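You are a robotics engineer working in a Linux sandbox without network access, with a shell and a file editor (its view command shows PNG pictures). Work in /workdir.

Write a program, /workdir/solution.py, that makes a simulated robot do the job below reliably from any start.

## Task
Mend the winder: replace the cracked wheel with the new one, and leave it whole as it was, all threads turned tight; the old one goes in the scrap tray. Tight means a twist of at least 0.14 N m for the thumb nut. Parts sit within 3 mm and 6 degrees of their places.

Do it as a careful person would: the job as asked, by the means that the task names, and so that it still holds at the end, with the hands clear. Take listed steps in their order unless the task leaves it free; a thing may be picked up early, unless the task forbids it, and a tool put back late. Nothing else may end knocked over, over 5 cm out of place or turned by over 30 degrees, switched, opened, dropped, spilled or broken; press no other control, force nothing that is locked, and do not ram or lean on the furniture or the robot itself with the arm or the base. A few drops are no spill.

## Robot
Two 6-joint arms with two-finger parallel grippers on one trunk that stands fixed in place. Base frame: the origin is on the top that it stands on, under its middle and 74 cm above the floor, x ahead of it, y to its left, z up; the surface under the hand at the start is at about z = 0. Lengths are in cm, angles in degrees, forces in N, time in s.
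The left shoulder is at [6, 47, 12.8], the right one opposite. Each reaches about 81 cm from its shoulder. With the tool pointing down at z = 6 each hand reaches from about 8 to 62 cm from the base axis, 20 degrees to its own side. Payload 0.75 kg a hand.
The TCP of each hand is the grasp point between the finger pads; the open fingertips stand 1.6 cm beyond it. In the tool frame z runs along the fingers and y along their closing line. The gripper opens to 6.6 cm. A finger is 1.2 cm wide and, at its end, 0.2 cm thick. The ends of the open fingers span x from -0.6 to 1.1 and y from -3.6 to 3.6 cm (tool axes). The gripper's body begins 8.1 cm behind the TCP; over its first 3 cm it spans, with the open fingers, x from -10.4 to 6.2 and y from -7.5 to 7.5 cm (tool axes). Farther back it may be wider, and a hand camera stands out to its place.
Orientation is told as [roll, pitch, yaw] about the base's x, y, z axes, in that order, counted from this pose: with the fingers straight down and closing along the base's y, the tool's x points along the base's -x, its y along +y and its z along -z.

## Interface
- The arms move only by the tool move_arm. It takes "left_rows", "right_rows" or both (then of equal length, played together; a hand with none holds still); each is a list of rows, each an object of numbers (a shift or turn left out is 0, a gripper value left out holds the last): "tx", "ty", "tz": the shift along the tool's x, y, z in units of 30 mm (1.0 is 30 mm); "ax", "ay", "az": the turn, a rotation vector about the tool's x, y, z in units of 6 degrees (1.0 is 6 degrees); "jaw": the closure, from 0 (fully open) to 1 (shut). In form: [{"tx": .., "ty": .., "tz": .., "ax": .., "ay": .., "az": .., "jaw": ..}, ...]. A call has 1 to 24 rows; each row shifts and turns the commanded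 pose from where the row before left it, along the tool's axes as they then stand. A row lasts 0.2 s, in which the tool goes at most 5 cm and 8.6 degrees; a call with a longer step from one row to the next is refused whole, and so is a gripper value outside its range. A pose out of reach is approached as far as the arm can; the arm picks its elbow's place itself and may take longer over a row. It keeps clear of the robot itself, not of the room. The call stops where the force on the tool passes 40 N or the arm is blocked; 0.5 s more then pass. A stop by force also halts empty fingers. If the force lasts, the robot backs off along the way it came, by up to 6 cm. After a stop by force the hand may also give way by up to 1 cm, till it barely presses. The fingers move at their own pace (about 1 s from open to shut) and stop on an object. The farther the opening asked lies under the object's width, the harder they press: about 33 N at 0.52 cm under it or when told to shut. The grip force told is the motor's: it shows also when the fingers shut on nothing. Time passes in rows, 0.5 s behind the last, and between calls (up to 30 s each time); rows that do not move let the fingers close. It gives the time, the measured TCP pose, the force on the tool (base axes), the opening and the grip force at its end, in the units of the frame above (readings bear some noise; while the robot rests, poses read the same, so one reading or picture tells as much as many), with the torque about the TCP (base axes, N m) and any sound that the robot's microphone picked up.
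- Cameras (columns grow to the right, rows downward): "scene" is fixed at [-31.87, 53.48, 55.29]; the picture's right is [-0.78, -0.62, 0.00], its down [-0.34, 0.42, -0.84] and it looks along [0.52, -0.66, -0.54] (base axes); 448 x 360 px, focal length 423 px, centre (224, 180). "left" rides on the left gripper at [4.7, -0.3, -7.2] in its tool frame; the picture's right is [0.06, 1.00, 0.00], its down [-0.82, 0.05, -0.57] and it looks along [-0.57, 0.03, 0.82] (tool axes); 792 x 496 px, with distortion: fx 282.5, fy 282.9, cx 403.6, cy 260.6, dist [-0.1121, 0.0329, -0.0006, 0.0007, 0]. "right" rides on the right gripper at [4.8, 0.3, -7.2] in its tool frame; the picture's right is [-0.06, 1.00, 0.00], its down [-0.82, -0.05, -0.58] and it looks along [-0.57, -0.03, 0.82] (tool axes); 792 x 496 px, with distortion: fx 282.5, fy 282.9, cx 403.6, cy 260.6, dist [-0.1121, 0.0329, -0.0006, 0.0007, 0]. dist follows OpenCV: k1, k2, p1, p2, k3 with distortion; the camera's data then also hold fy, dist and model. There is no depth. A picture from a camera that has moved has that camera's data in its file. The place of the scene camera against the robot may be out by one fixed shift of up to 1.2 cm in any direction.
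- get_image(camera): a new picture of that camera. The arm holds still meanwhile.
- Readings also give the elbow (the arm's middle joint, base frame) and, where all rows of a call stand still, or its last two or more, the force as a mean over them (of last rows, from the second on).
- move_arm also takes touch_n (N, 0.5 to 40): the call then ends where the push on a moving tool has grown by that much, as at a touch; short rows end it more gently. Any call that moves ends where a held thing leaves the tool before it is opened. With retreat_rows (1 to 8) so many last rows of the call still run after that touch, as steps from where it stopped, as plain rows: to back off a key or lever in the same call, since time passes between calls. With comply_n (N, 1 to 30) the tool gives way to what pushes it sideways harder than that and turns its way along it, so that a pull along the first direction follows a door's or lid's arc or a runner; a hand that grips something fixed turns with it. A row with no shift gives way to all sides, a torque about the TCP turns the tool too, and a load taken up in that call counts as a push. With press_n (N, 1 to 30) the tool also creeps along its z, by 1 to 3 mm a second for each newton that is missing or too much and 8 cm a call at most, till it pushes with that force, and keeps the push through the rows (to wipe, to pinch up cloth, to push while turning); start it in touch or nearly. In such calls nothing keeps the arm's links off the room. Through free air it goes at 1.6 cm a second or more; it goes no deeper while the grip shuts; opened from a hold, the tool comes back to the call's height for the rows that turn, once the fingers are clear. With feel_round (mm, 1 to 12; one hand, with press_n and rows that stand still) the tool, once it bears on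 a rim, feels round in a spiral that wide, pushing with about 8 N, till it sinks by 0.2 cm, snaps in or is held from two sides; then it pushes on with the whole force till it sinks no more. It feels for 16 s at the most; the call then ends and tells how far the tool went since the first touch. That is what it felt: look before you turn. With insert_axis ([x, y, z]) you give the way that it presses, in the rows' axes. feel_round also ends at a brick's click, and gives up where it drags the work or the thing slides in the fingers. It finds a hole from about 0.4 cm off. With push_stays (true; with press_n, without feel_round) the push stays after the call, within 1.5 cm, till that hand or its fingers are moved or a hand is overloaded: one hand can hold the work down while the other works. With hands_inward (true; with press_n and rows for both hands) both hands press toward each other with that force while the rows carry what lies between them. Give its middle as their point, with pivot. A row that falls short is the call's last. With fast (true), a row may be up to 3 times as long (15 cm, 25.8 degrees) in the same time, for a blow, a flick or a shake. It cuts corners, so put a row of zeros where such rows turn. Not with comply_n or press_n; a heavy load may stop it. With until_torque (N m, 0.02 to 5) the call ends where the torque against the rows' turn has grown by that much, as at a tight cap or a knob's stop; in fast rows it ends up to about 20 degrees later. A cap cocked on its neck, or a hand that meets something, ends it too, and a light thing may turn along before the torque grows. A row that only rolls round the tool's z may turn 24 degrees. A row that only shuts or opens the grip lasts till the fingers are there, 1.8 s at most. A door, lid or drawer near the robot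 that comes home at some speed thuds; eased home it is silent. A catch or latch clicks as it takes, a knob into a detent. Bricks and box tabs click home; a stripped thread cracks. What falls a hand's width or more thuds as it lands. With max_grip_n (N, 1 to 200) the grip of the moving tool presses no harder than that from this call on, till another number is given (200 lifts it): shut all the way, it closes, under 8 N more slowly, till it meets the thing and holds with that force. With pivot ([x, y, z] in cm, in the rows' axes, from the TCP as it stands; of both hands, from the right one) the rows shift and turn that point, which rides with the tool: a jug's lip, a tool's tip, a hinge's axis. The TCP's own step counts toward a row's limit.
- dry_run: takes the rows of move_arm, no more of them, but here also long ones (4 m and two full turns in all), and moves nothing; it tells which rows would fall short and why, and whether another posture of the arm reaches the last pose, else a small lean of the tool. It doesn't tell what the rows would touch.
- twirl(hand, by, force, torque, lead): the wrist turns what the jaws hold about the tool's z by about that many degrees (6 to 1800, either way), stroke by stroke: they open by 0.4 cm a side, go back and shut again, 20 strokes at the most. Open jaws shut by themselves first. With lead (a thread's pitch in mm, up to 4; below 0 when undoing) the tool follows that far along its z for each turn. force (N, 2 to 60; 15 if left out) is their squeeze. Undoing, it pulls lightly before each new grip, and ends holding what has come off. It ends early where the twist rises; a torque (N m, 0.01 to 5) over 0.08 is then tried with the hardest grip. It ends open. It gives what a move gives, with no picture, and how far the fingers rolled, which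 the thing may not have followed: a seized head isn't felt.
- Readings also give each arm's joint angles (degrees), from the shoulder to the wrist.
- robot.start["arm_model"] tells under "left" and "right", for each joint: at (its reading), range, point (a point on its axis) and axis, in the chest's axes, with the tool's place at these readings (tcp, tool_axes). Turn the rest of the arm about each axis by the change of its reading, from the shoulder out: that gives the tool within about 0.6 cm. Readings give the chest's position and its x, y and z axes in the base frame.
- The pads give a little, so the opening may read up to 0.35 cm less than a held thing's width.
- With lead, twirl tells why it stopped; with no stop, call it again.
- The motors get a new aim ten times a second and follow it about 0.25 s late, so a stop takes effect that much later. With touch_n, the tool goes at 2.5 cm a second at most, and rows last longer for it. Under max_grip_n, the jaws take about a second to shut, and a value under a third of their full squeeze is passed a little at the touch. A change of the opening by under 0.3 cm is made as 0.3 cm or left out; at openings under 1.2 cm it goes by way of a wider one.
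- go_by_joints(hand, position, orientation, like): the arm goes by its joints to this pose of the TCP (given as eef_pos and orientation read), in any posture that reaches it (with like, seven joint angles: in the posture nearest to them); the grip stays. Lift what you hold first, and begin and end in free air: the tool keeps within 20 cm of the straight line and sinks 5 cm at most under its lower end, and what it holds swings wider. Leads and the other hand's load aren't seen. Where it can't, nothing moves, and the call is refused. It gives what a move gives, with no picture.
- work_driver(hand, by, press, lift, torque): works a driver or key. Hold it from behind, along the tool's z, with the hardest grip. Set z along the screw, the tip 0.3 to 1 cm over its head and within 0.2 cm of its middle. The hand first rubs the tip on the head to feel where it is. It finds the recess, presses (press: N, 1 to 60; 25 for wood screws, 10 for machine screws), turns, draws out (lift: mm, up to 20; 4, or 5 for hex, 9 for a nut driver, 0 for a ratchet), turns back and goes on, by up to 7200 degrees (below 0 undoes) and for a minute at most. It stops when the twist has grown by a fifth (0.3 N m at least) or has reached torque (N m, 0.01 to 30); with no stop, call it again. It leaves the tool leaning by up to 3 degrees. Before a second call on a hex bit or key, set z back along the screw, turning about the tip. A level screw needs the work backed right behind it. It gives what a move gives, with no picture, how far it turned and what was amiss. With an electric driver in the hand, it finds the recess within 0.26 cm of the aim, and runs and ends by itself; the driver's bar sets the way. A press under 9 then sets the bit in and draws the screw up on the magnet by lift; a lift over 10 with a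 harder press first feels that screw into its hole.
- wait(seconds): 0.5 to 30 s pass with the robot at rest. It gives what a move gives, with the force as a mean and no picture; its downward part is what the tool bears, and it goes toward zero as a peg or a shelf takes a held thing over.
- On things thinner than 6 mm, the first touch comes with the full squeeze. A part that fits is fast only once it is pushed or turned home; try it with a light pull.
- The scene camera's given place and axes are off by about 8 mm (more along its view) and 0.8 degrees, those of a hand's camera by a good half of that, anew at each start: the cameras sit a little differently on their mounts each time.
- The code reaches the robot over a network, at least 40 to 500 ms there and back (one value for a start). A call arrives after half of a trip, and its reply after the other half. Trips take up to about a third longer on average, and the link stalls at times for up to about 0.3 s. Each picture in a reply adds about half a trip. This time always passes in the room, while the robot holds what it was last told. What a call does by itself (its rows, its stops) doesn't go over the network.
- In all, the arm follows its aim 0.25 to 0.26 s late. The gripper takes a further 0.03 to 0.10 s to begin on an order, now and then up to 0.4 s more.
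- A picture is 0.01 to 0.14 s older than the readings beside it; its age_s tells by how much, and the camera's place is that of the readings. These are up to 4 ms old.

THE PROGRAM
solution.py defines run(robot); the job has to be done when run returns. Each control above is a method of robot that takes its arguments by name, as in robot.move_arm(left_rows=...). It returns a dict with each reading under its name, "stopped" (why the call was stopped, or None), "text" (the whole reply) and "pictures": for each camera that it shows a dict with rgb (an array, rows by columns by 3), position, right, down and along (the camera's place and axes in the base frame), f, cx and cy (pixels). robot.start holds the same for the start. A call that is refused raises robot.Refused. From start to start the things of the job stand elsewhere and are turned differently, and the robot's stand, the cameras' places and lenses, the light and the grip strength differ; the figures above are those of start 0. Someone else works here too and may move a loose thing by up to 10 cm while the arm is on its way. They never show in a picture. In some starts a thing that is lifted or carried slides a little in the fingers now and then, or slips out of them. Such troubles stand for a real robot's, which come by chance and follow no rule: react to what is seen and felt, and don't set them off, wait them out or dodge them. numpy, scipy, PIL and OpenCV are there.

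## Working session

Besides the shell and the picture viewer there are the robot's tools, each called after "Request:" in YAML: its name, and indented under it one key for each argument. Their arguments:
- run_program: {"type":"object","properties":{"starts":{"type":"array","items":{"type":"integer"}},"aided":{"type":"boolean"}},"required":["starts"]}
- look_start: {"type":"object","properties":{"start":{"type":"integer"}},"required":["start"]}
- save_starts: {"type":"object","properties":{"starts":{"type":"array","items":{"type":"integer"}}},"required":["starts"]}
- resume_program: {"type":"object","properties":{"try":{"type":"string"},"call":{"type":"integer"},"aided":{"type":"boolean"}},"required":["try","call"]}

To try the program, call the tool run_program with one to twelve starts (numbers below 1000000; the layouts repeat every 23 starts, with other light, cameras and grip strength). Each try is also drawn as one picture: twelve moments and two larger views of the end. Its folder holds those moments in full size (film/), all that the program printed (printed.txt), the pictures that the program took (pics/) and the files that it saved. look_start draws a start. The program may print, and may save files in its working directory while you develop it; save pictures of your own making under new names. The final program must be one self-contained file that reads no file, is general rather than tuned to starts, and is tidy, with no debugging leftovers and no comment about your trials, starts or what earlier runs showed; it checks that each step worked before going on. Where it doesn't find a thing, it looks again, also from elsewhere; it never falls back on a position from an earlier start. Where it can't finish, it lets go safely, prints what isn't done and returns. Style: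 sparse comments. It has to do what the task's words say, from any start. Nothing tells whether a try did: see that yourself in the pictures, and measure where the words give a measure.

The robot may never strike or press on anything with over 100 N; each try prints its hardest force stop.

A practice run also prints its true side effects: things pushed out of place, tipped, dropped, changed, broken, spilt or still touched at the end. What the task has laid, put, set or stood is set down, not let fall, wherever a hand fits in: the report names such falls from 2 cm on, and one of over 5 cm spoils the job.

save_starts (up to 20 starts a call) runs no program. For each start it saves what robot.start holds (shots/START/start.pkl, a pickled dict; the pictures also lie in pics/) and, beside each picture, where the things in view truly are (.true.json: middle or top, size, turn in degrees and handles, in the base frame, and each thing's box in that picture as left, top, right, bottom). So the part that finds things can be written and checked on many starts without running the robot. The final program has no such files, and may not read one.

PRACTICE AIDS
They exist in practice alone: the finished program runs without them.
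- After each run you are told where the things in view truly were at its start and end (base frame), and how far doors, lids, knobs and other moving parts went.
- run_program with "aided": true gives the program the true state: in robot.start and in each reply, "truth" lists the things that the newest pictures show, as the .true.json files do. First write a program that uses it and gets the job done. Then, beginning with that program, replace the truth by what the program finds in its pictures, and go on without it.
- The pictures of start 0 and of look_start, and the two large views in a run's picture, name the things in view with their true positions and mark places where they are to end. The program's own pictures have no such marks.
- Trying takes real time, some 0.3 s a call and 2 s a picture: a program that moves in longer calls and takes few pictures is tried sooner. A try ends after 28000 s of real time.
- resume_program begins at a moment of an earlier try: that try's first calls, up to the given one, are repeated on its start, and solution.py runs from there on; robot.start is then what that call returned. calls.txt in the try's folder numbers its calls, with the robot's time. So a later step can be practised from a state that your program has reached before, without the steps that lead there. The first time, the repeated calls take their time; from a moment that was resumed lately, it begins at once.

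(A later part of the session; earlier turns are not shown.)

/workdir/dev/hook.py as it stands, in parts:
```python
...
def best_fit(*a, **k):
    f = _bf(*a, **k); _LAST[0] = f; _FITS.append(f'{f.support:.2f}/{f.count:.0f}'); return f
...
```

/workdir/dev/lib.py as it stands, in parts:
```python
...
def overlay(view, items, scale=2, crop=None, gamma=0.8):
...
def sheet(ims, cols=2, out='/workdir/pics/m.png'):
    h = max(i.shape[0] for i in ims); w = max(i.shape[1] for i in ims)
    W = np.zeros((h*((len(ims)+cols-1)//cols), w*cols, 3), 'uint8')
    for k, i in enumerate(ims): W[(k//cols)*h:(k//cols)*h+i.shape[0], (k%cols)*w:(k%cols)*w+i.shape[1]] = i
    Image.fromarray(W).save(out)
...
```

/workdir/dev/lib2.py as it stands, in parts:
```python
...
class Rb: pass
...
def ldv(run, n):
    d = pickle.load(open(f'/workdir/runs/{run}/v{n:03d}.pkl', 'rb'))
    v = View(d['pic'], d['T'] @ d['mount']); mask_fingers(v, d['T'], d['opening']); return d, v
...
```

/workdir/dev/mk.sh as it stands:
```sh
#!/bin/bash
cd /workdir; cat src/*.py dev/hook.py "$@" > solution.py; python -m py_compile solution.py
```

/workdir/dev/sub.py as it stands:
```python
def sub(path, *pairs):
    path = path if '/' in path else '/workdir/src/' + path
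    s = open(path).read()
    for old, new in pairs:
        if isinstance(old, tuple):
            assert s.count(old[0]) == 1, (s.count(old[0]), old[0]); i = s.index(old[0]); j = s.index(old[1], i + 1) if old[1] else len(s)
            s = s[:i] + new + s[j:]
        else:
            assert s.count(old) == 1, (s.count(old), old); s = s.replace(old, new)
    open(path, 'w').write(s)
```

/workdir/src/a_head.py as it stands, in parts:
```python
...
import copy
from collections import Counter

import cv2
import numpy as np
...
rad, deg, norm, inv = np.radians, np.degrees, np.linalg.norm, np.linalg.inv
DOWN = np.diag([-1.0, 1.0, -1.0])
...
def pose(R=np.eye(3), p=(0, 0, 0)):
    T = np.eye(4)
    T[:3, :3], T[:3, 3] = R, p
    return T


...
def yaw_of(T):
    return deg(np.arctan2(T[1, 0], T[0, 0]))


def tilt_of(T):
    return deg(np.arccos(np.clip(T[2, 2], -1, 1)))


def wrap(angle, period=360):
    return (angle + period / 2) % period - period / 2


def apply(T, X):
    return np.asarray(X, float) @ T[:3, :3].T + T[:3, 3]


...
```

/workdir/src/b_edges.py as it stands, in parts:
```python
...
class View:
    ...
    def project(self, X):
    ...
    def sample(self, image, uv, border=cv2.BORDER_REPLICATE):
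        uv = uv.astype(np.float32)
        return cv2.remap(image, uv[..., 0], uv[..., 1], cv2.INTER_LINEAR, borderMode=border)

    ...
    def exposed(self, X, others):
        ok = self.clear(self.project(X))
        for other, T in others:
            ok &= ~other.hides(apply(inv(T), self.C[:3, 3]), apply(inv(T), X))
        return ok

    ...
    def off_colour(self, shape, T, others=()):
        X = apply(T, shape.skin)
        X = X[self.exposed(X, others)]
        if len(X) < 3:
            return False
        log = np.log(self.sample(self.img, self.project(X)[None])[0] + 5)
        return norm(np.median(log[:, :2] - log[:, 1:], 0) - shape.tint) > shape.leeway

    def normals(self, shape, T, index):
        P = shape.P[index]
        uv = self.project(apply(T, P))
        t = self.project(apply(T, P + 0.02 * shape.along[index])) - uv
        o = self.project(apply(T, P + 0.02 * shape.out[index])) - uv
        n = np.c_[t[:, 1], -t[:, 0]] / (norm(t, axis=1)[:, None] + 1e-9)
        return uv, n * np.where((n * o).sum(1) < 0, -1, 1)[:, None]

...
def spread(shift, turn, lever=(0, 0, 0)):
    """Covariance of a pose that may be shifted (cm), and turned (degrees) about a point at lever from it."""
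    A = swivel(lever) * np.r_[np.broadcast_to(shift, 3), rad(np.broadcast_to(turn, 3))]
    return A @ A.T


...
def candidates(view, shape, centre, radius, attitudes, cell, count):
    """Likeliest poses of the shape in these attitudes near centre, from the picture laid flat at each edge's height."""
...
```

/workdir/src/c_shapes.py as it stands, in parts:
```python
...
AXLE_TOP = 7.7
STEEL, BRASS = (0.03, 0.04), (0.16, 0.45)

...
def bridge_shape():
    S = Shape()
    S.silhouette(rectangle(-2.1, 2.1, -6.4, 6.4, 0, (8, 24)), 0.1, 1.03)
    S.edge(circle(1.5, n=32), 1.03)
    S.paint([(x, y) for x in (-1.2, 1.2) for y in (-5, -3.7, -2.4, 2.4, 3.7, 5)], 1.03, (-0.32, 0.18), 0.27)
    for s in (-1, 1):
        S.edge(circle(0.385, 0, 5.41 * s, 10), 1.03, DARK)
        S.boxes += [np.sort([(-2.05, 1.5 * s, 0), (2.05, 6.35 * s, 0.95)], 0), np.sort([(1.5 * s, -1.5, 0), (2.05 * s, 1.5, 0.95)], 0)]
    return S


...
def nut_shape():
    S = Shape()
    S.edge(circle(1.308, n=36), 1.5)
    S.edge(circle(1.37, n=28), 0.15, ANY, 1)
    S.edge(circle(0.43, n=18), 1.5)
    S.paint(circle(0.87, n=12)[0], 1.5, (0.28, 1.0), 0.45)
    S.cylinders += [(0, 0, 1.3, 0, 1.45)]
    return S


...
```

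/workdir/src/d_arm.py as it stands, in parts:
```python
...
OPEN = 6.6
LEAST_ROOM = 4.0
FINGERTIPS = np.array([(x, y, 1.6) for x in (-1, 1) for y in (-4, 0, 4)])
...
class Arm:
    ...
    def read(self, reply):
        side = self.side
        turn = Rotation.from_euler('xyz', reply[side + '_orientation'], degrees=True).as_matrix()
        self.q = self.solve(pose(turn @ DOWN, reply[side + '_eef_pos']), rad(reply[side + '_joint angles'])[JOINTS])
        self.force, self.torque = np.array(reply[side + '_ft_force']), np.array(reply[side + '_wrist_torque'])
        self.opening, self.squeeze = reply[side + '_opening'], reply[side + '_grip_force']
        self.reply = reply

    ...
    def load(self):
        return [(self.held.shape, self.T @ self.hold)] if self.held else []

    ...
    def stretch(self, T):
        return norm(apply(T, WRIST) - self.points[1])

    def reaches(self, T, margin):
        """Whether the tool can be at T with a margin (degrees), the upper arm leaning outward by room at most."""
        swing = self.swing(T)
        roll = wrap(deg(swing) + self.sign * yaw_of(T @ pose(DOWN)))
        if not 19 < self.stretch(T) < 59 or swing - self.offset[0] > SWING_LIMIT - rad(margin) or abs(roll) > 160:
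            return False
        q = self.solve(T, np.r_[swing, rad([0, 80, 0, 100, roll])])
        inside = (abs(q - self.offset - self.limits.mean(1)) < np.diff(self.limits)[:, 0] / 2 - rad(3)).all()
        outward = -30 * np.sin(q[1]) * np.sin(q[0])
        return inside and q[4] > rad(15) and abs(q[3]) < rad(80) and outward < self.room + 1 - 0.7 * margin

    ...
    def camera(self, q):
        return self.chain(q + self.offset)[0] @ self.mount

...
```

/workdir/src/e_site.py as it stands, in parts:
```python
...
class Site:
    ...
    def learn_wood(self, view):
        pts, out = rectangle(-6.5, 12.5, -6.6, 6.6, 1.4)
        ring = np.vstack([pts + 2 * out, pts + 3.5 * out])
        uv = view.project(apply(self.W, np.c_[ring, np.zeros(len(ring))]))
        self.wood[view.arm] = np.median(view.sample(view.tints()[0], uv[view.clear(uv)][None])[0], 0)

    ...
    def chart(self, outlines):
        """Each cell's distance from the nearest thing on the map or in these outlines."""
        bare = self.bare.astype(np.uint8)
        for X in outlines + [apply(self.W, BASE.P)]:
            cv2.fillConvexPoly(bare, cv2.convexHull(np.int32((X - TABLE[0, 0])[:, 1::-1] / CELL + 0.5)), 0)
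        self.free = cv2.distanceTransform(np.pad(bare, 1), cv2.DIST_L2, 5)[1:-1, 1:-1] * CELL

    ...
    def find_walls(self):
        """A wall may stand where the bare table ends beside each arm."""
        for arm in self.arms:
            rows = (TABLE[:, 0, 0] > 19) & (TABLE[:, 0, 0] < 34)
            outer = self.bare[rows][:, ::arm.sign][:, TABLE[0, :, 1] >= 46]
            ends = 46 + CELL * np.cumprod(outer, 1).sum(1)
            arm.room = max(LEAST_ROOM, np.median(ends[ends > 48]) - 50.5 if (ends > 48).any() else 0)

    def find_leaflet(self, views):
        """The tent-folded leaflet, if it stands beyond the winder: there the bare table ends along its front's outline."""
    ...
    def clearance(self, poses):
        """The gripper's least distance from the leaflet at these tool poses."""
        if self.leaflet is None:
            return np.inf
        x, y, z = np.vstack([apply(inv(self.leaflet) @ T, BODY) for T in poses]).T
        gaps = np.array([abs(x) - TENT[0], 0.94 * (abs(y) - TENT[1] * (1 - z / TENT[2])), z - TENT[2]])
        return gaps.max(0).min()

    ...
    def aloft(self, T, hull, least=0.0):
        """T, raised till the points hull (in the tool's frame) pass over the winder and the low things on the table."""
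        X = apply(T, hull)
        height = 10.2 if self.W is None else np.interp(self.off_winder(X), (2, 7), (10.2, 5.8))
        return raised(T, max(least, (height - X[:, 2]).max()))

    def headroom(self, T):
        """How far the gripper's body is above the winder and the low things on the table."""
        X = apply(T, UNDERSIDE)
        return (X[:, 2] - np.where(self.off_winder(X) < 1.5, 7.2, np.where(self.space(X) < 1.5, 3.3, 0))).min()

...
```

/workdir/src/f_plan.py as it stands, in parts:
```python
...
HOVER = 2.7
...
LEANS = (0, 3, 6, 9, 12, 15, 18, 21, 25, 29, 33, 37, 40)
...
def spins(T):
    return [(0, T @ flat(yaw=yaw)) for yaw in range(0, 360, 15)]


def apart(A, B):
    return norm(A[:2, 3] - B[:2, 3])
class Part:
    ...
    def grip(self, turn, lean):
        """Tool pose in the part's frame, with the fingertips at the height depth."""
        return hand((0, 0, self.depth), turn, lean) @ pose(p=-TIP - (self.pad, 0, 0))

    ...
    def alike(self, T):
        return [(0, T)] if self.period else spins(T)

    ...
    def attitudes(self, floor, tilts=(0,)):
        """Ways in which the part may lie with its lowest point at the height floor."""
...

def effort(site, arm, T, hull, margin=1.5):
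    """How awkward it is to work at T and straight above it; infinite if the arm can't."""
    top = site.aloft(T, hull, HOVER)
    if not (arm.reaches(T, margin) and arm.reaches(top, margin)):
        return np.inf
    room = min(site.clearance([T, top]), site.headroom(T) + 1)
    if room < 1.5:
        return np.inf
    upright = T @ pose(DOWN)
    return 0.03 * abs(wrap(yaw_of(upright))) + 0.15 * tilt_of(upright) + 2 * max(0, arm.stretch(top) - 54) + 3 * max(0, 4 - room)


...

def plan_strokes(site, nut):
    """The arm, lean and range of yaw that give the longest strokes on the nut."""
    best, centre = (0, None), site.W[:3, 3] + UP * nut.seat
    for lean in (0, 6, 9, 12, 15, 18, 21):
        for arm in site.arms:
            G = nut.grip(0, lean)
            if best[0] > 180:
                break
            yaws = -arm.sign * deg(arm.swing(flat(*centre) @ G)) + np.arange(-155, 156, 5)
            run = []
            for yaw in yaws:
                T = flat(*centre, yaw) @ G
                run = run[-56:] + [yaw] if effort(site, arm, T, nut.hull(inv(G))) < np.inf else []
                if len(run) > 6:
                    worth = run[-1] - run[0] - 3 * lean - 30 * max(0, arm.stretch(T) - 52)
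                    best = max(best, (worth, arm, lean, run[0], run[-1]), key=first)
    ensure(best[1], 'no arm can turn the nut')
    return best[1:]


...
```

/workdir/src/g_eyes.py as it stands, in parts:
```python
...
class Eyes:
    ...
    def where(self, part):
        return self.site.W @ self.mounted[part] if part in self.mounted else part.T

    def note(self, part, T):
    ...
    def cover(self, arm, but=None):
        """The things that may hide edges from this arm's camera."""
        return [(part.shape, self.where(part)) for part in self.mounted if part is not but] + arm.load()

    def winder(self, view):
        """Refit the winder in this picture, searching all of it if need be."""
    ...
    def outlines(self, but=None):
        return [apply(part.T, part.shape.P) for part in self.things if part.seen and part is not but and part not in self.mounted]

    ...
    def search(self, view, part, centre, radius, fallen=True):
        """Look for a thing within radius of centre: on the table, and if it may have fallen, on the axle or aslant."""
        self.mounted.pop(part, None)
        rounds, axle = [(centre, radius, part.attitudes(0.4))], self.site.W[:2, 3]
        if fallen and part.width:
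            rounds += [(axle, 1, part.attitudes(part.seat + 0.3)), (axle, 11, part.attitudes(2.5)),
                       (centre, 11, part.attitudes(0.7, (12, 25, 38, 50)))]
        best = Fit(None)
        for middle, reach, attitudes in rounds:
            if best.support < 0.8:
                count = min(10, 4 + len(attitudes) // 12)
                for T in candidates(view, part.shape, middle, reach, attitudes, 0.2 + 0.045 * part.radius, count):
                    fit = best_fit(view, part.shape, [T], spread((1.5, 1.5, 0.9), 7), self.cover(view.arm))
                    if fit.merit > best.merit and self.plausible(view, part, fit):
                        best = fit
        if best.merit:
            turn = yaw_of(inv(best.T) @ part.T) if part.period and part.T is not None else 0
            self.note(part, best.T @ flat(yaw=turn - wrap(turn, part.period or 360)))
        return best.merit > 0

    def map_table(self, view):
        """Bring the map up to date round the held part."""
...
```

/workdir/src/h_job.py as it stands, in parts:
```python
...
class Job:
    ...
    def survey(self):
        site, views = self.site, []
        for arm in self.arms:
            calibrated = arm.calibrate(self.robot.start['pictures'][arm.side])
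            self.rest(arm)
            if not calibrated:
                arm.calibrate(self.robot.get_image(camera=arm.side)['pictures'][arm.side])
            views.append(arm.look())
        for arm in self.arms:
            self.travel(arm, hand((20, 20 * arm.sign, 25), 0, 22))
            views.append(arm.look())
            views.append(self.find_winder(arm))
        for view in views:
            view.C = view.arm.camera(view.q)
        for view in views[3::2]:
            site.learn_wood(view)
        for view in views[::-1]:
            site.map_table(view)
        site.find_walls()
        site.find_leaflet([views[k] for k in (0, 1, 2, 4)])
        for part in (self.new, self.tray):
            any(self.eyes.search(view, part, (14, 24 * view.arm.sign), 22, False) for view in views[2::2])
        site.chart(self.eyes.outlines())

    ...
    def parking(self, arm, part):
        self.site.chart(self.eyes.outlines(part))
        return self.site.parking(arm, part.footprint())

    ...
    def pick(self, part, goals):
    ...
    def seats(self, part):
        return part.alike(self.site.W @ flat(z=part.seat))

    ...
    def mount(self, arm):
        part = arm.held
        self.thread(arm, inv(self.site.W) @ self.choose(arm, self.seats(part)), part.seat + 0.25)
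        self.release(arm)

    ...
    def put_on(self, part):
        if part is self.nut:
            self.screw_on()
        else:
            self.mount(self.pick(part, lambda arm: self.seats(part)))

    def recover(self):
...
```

View /workdir/pics/m.png

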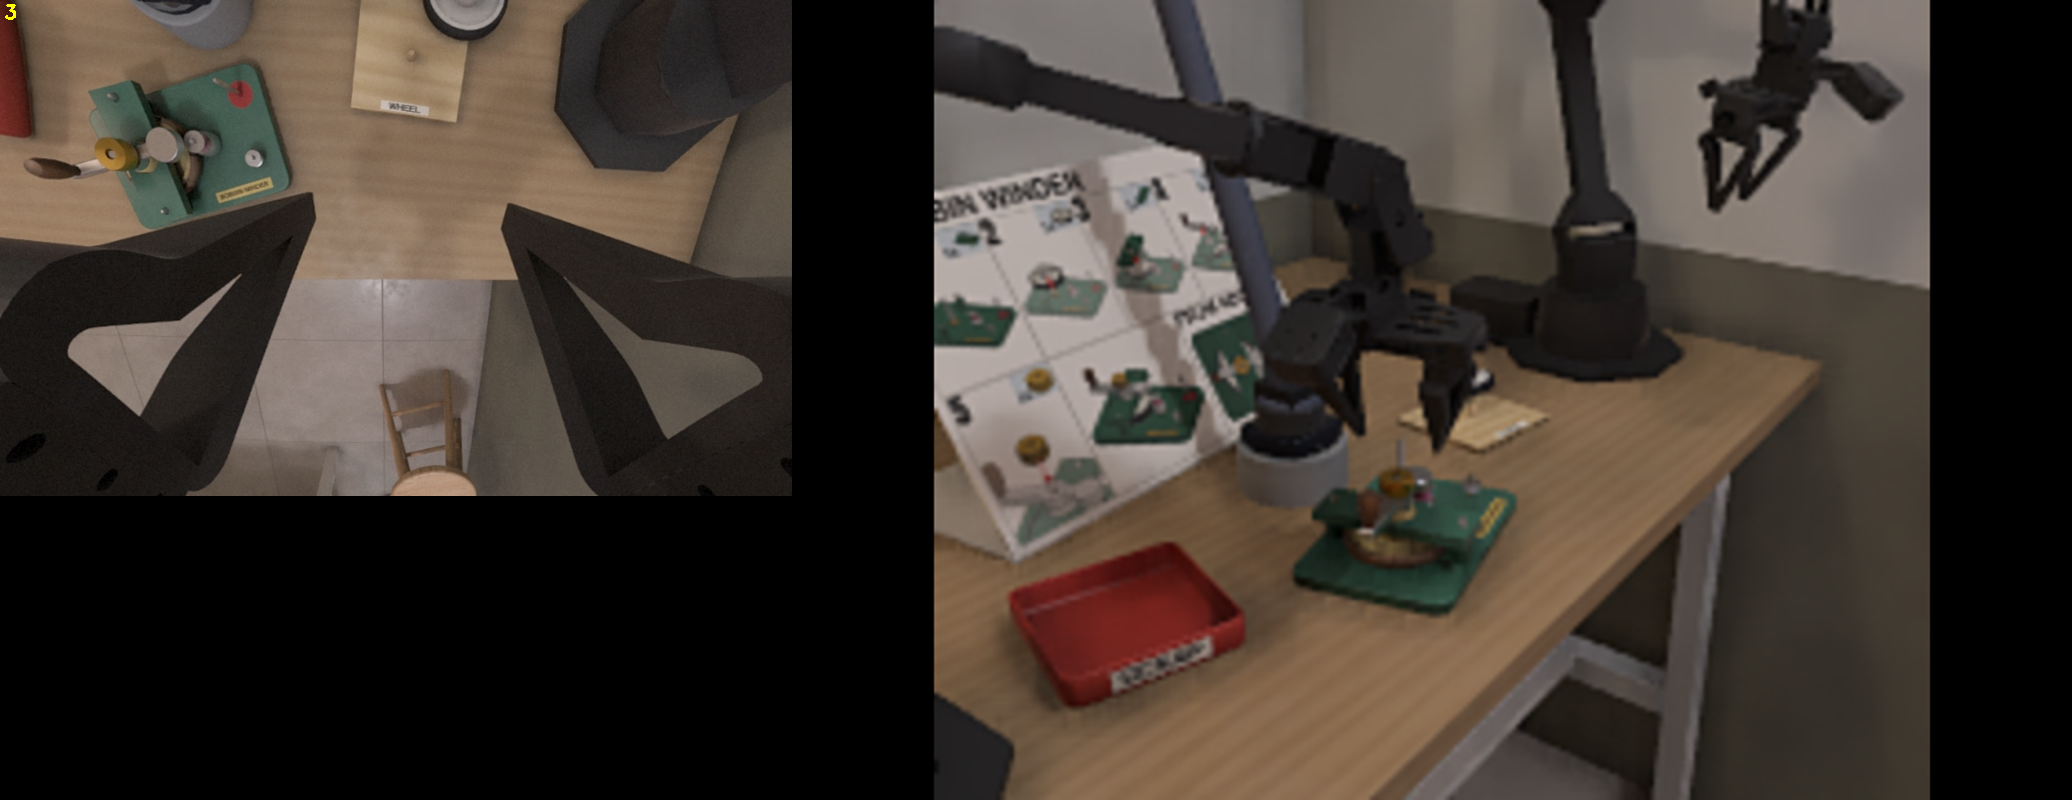

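```bash
cd /workdir && python - <<'EOF'
exec(open('/workdir/dev/sub.py').read())
sub('f_plan.py',
("37, 40)", "37, 41, 45)"),
(("def effort(", "def plan_strokes"), '''def effort(site, arm, T, hull, margin=1.5, bound=np.inf):
    """How awkward it is to work at T and straight above it; infinite if the arm can't, or if it is beyond bound."""
    cost = 0.03 * abs(wrap(yaw_of(T @ pose(DOWN)))) + 0.15 * tilt_of(T @ pose(DOWN))
    if cost > bound:
        return np.inf
    top = site.aloft(T, hull, HOVER)
    room = min(site.clearance([T, top]), site.headroom(T) + 1)
    cost += 2 * max(0, arm.stretch(top) - 54) + 3 * max(0, 4 - room)
    return cost if cost < bound and room > 1.5 and arm.reaches(T, margin) and arm.reaches(top, margin) else np.inf


def easiest(site, arm, part, G, places, margin=1.5, bound=np.inf):
    """The effort for the easiest of these places of the part in the grip G, and that place."""
    hull, best = part.hull(inv(G)), (np.inf, None)
    for cost, T in places:
        best = min(best, (cost + effort(site, arm, T @ G, hull, margin, min(bound, best[0]) - cost), T), key=first)
    return best


def plan_grip(site, part, T, goals):
    """The arm and the grip that best take the part from T to one of goals(arm)."""
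    best, places = (np.inf, None, None), {arm: goals(arm) for arm in site.arms}
    for lean, arm, turn in product(LEANS, site.arms, part.turns):
        G, cost = part.grip(turn, lean), 0.2 * lean + 0.05 * abs(wrap(turn, 90))
        least = min(map(first, places[arm]), default=np.inf)
        if cost + least < best[0]:
            there, source = easiest(site, arm, part, G, part.alike(T), bound=best[0] - cost - least)
            if there < np.inf:
                cost += there + easiest(site, arm, part, G, places[arm], bound=best[0] - cost - there)[0]
                best = min(best, (cost, arm, inv(T) @ source @ G), key=first)
    return best[1:]


'''),
("for yaw in range(0, 360, 15)]\n\n\ndef apart", "for yaw in range(0, 360, 10)]\n\n\ndef apart"),
)
sub('a_head.py', ("from collections import Counter\n", "from collections import Counter\nfrom itertools import product\n"))
sub('d_arm.py', ("self.room + 1 - 0.7 * margin", "self.room - 0.7 * margin"), ("LEAST_ROOM = 4.0", "LEAST_ROOM = 5.0"))
sub('h_job.py', ("            self.mount(self.pick(part, lambda arm: self.seats(part)))\n", "            self.mount(self.pick(part, lambda arm: self.seats(part)))\n"))
EOF
cat > dev/t6.py <<'EOF'
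exec(open('/workdir/dev/lib2.py').read())
def survey(st):
    run=(f'017_start{st}' if st<12 else f'018_start{st}')
    r=Rb(); r.start=pickle.load(open(f'/workdir/shots/{st%23}/start.pkl','rb')); j=Job(r); s=j.site; views=[]
    for n in (1,2,3,4,6,7):
        d,v=ldv(run,n); a=j.arms[d['side']=='right']; a.q,a.mount,a.opening=d['q'],d['mount'],d['opening']; v.arm,v.q=a,a.q; v.C=a.camera(a.q); views.append(v)
        if n in (4,7): assert j.eyes.winder(v)
    for v in views: v.C=v.arm.camera(v.q)
    for v in views[3::2]: s.learn_wood(v)
    for v in views[::-1]: s.map_table(v)
    s.find_walls(); s.find_leaflet([views[k] for k in (0,1,2,4)])
    for p in (j.new,j.tray): any(j.eyes.search(v,p,(14,24*v.arm.sign),22,False) for v in views[2::2])
    s.chart(j.eyes.outlines()); return j,views
def tint(v,S,T,others=()):
    X=apply(T,S.skin); X=X[v.exposed(X,others)]
    if len(X)<3: return np.full(2,np.nan)
    log=np.log(v.sample(v.img,v.project(X)[None])[0]+5); return np.median(log[:,:2]-log[:,1:],0)
if __name__=='__main__':
  for st in map(int,sys.argv[1:]):
    j,views=survey(st); s=j.site; t=time.time()
    cols=[tint(v,p.shape,j.eyes.where(p),j.eyes.cover(v.arm,p)) for p in (j.nut,j.crank,j.bridge) for v in views[3::2]]
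    if j.new.seen: cols.append(tint(views[4 if j.new.T[1,3]<0 else 2],j.new.shape,j.new.T))
    print(st,'COL',*np.round(cols,2))
    arm,lean,f,l=plan_strokes(s,j.nut); out=[f'{st} rooms {[float(a.room) for a in j.arms]} nut {arm.side[0]}{lean} {round(l-f)}']
    for p in (j.nut,j.crank,j.bridge):
        T=j.eyes.where(p)
        if p is j.nut: G=p.grip(0,lean)
        else: arm,G=plan_grip(s,p,T,lambda a:j.parking(a,p))
        if not arm: out.append('NOGRIP '+p.name); continue
        c,U=easiest(s,arm,p,G,j.parking(arm,p),.5)
        out.append(f"{p.name[:3]} {arm.side[0]}{tilt_of(G@pose(DOWN)):.0f} c{c:.0f}")
        if U is not None: j.eyes.note(p,U)
    for p,g in ((j.old,j.tray_places),(j.new,lambda a:j.seats(j.new)),(j.bridge,lambda a:j.seats(j.bridge)),(j.crank,lambda a:j.seats(j.crank))):
        if not p.seen or not j.tray.seen: out.append('UNSEEN'); continue
        s.chart(j.eyes.outlines()); T=j.eyes.where(p); arm,G=plan_grip(s,p,T,g)
        if not arm: out.append('VIA'); arm,G=plan_grip(s,p,T,lambda a:j.parking(a,p))
        out.append(f"{p.name[:3]} {arm.side[0]}{tilt_of(G@pose(DOWN)):.0f}" if arm else 'NONE '+p.name)
    print(' | '.join(out),f'{time.time()-t:.0f}s',flush=True)
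EOF
(python dev/t6.py 0 1 2 3 4 5 6 7 8 9 10 11 > /tmp/a.txt 2>&1 & python dev/t6.py 12 13 14 15 16 17 18 19 20 21 22 32 > /tmp/b.txt 2>&1; wait); cat /tmp/a.txt /tmp/b.txt | grep -v COL; cat /tmp/a.txt /tmp/b.txt | grep COL | sed -E 's/  +/ /g; s/\[ /[/g; s/ \]/]/g; s/0\././g'
```

```text
0 rooms [9.5, 8.5] nut l0 280 | thu l0 c10 | cra l0 c13 | bea l0 c17 | cra l0 | new r3 | bea l0 | cra l0 1s
1 rooms [9.5, 8.0] nut l12 140 | thu l12 c12 | cra l6 c14 | bea l6 c17 | cra l3 | new r15 | bea l6 | cra l6 2s
2 rooms [5.0, 14.0] nut l0 280 | thu l0 c10 | cra l0 c14 | bea l0 c17 | cra l0 | new r0 | bea l0 | cra l0 1s
3 rooms [5.0, 13.0] nut l0 280 | thu l0 c10 | cra r0 c12 | bea l0 c14 | cra l0 | new r9 | bea l0 | cra r0 1s
4 rooms [8.5, 8.5] nut l21 70 | thu l21 c15 | cra l33 c22 | bea l18 c23 | cra l18 | new r25 | bea l18 | cra l33 1s
5 rooms [9.0, 9.0] nut l9 135 | thu l9 c11 | cra l6 c14 | bea l3 c16 | cra l3 | new r12 | bea l3 | cra l6 2s
6 rooms [5.0, 14.0] nut r0 280 | thu r0 c15 | cra l12 c10 | bea l0 c11 | cra l12 | new r0 | bea l0 | cra l12 2s
7 rooms [5.0, 14.0] nut r12 145 | thu r12 c16 | cra r6 c18 | bea r3 c23 | cra l12 | new r15 | bea r3 | cra r6 2s
8 rooms [8.5, 9.5] nut l0 280 | thu l0 c8 | cra l0 c10 | bea r0 c13 | cra l12 | new r3 | bea r0 | cra l0 1s
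9 rooms [8.5, 10.0] nut r9 140 | thu r9 c8 | cra r3 c10 | bea l9 c13 | cra r18 | VIA | new l41 | bea l9 | cra r3 2s
10 rooms [5.0, 14.0] nut l21 105 | thu l21 c20 | cra r21 c16 | bea l12 c19 | cra l12 | new l12 | bea l12 | cra r21 2s
11 rooms [9.0, 8.5] nut l21 110 | thu l21 c13 | cra l18 c17 | bea l12 c17 | cra l12 | new r9 | bea l12 | cra l18 2s
12 rooms [5.0, 15.0] nut l0 280 | thu l0 c9 | cra l3 c11 | bea r0 c15 | cra l0 | new r0 | bea r0 | cra l3 1s
13 rooms [9.5, 8.5] nut l21 110 | thu l21 c13 | cra r12 c15 | bea l12 c12 | cra l12 | new r12 | bea l12 | cra r12 3s
14 rooms [10.0, 8.0] nut l0 280 | thu l0 c8 | cra l0 c11 | bea l0 c15 | cra l0 | new r12 | bea l0 | cra l0 1s
15 rooms [5.0, 14.0] nut r9 145 | thu r9 c15 | cra r3 c19 | bea l9 c11 | cra l9 | UNSEEN | bea l9 | cra r3 2s
16 rooms [5.0, 14.0] nut r6 155 | thu r6 c18 | cra l12 c12 | bea r0 c18 | cra l9 | new r0 | bea r0 | cra l12 2s
17 rooms [5.0, 13.5] nut l18 130 | thu l18 c19 | cra r18 c17 | bea l9 c18 | cra l9 | UNSEEN | bea l9 | cra r18 1s
18 rooms [5.0, 13.5] nut r9 95 | thu r9 c14 | cra r6 c19 | bea l12 c17 | cra l9 | new r6 | bea l12 | cra r6 2s
19 rooms [9.5, 8.5] nut r0 280 | thu r0 c11 | cra r0 c13 | bea l3 c12 | cra l6 | new r0 | bea l3 | cra r0 1s
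20 rooms [5.0, 13.5] nut l21 125 | thu l21 c13 | cra r18 c16 | bea l9 c15 | cra l9 | new r18 | bea l9 | cra r18 2s
21 rooms [9.0, 8.5] nut l9 145 | thu l9 c12 | cra r6 c14 | bea l3 c17 | cra l6 | new r6 | bea l3 | cra r6 2s
22 rooms [5.0, 13.0] nut l21 80 | thu l21 c12 | cra r15 c18 | bea l18 c14 | cra l15 | new r15 | bea l18 | cra r15 2s
32 rooms [8.5, 9.5] nut r12 145 | thu r12 c8 | cra r6 c12 | bea l9 c13 | cra r18 | VIA | new l41 | bea l9 | cra r6 3s
0 COL [.15 .82] [.18 .82] [-.04 .01] [-.05 -.02] [-.34 .18] [-.34 .14] [-.04 -.01]
1 COL [.01 .41] [.24 .8] [. -.] [.03 .03] [-.22 .07] [-.3 .15] [.03 .03]
2 COL [.24 .91] [.3 .95] [.05 .07] [.06 .08] [-.21 .21] [-.23 .24] [.07 .11]
3 COL [.18 .79] [.28 .87] [-.02 -.02] [.02 -.] [-.31 .14] [-.27 .16] [.04 .04]
4 COL [. .] [.18 .78] [-. -.] [-. .] [-.17 .07] [-.27 .13] [-.01 .01]
5 COL [.15 .74] [.24 .79] [-.01 .] [.01 -.03] [-.23 .12] [-.31 .12] [.02 -.04]
6 COL [.21 .83] [.23 .86] [-.01 .01] [. .02] [-.41 .16] [-.37 .16] [.01 .04]
7 COL [.23 .84] [.11 .62] [.02 .02] [.01 -.02] [-.32 .17] [-.25 .11] [.02 .01]
8 COL [.23 .89] [.32 .92] [.02 .06] [.06 .06] [-.32 .24] [-.23 .23] [.08 .09]
9 COL [.31 .91] [.34 .93] [.09 .03] [.09 .02] [-.3 .13] [-.31 .16] [nan nan]
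10 COL [-. .01] [.18 .76] [. -.] [.02 .01] [-.23 .08] [-.31 .13] [.01 .33]
11 COL [. .45] [.19 .84] [-.02 .] [-.02 .01] [-.2 .1] [-.32 .18] [-.03 .01]
12 COL [.28 .85] [.19 .85] [.05 .03] [-.05 -.01] [-.31 .19] [-.41 .15] [-.05 .01]
13 COL [.16 .71] [.04 .46] [.05 .05] [.03 .03] [-.21 .17] [-.1 .16] [.07 .07]
14 COL [.22 .88] [.26 .92] [-.01 .03] [-.01 .02] [-.35 .18] [-.41 .16] [-.03 .01]
15 COL [.23 .84] [.13 .77] [.01 .03] [-.01 .01] [-.32 .17] [-.23 .13]
16 COL [.2 .78] [.19 .78] [. -.02] [-. -.02] [-.26 .11] [-.3 .13] [.02 .02]
17 COL [.08 .65] [.19 .78] [.02 -.] [-.01 -.01] [-.25 .16] [-.29 .14]
18 COL [.17 .79] [.16 .77] [.01 .02] [-.01 .01] [-.24 .14] [-.22 .11] [.02 .03]
19 COL [.25 .83] [.21 .8] [.03 .02] [-. -.] [-.3 .18] [-.3 .14] [-. .02]
20 COL [-. .56] [.2 .74] [.02 -.01] [. -.] [-.24 .14] [-.19 .1] [.06 .04]
21 COL [.12 .67] [.16 .75] [-.05 -.08] [-.04 -.04] [-.29 .03] [-.33 .09] [-.05 -.03]
22 COL [.16 .73] [.11 .59] [-.03 -.04] [-.01 -.03] [-.27 .07] [-.23 .05] [.01 -.02]
32 COL [.32 .9] [.29 .92] [.1 .05] [.06 .03] [-.27 .17] [-.34 .16] [.08 .07]
```

```bash
cd /workdir && cat > dev/t7.py <<'EOF'
import sys; sys.argv=sys.argv[:1]
exec(open('/workdir/dev/t6.py').read())
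ims=[]
for st in (10,15,17):
    j,views=survey(st); p=j.new; print(st,p.T is not None and po(p.T))
    for v in views[2::2]:
        for T in candidates(v,p.shape,(14,24*v.arm.sign),22,p.attitudes(.4),.2+.045*p.radius,4):
            f=best_fit(v,p.shape,[T],spread((1.5,1.5,.9),7),j.eyes.cover(v.arm))
            if f.support>.45: print('  ',v.arm.side,po(f.T),round(f.support,2),round(f.count),tint(v,p.shape,f.T), tint(v,p.shape,f.T,j.eyes.cover(v.arm,p)))
        ims.append(overlay(v,[(p.shape,p.T)] if p.T is not None else [],.8))
sheet(ims,2)
EOF
python dev/t7.py
```

```text
10 [14.62  2.55  0.49] [ 0.  0. -0.]
   left [14.64  2.55  0.49] [ 0.  -0.5 -0. ] 0.62 24 [0.016 0.341] [nan nan]
   right [ 13.78 -28.04   0.52] [  2.1 -10.2  -0.2] 0.97 194 [0.006 0.005] [0.006 0.005]
   right [ 13.78 -28.04   0.52] [  2.1 -10.2  -0.2] 0.97 194 [0.006 0.005] [0.006 0.005]
15 False
17 False
   left [15.45  1.55  0.47] [-0.4  0.1 -0. ] 0.7 19 [0.063 0.386] [nan nan]
```

View /workdir/pics/m.png

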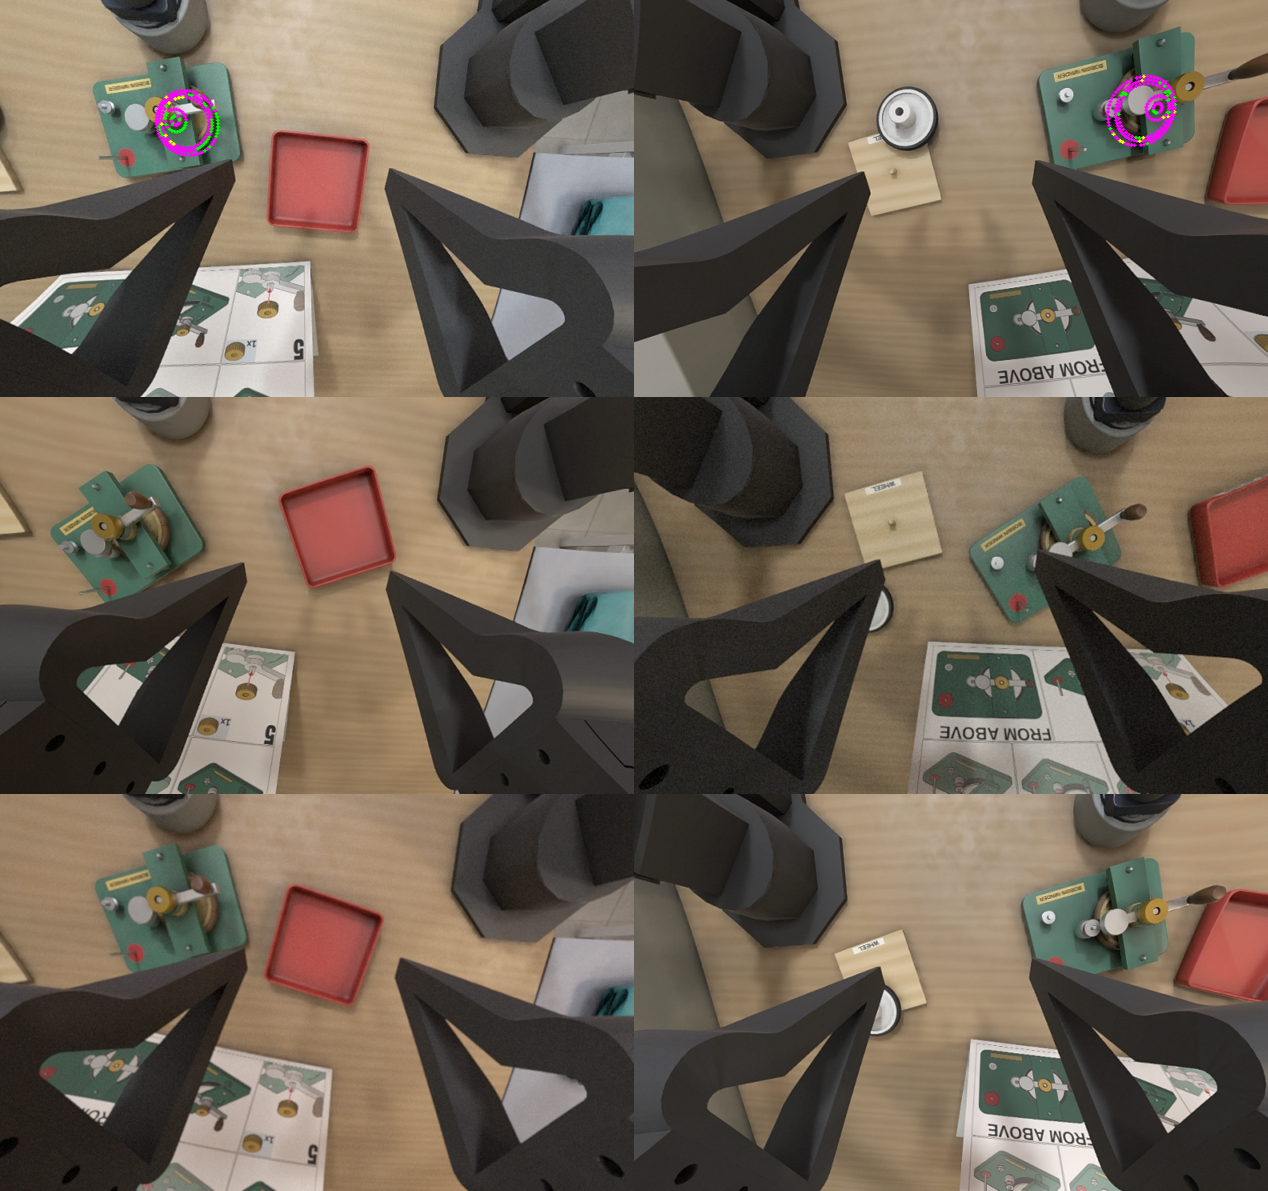

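```bash
cd /workdir && python - <<'EOF'
exec(open('/workdir/dev/sub.py').read())
sub('b_edges.py',
(("        X = X[self.exposed(X, others)]", "    def normals"), '''        rgb = self.sample(self.img, self.project(X)[None])[0]
        log = np.log(rgb[self.exposed(X, others) & (rgb.max(1) < 235)] + 5)
        return len(log) > 2 and norm(np.median(log[:, :2] - log[:, 1:], 0) - shape.tint) > shape.leeway

'''),
("        X = apply(T, shape.skin)\n", "        if not shape.leeway:\n            return False\n        X = apply(T, shape.skin)\n"))
sub('c_shapes.py', ("(0.28, 1.0), 0.45", "(0.22, 0.9), 0.45"), ("(-0.32, 0.18), 0.27", "(-0.3, 0.15), 0.25"), ("(0.03, 0.04), (0.16, 0.45)", "(0.02, 0.02), (0.14, 0.43)"))
sub('g_eyes.py', ("if fit.merit > best.merit and self", "if fit.merit > best.merit and fit.count > len(part.shape.P) / 4 and self"))
sub('h_job.py', ("22, False) for view in views[2::2])", "22, False) for view in views[2::2] + views[:2])"))
EOF
dev/mk.sh
```

```text
(no output)
```

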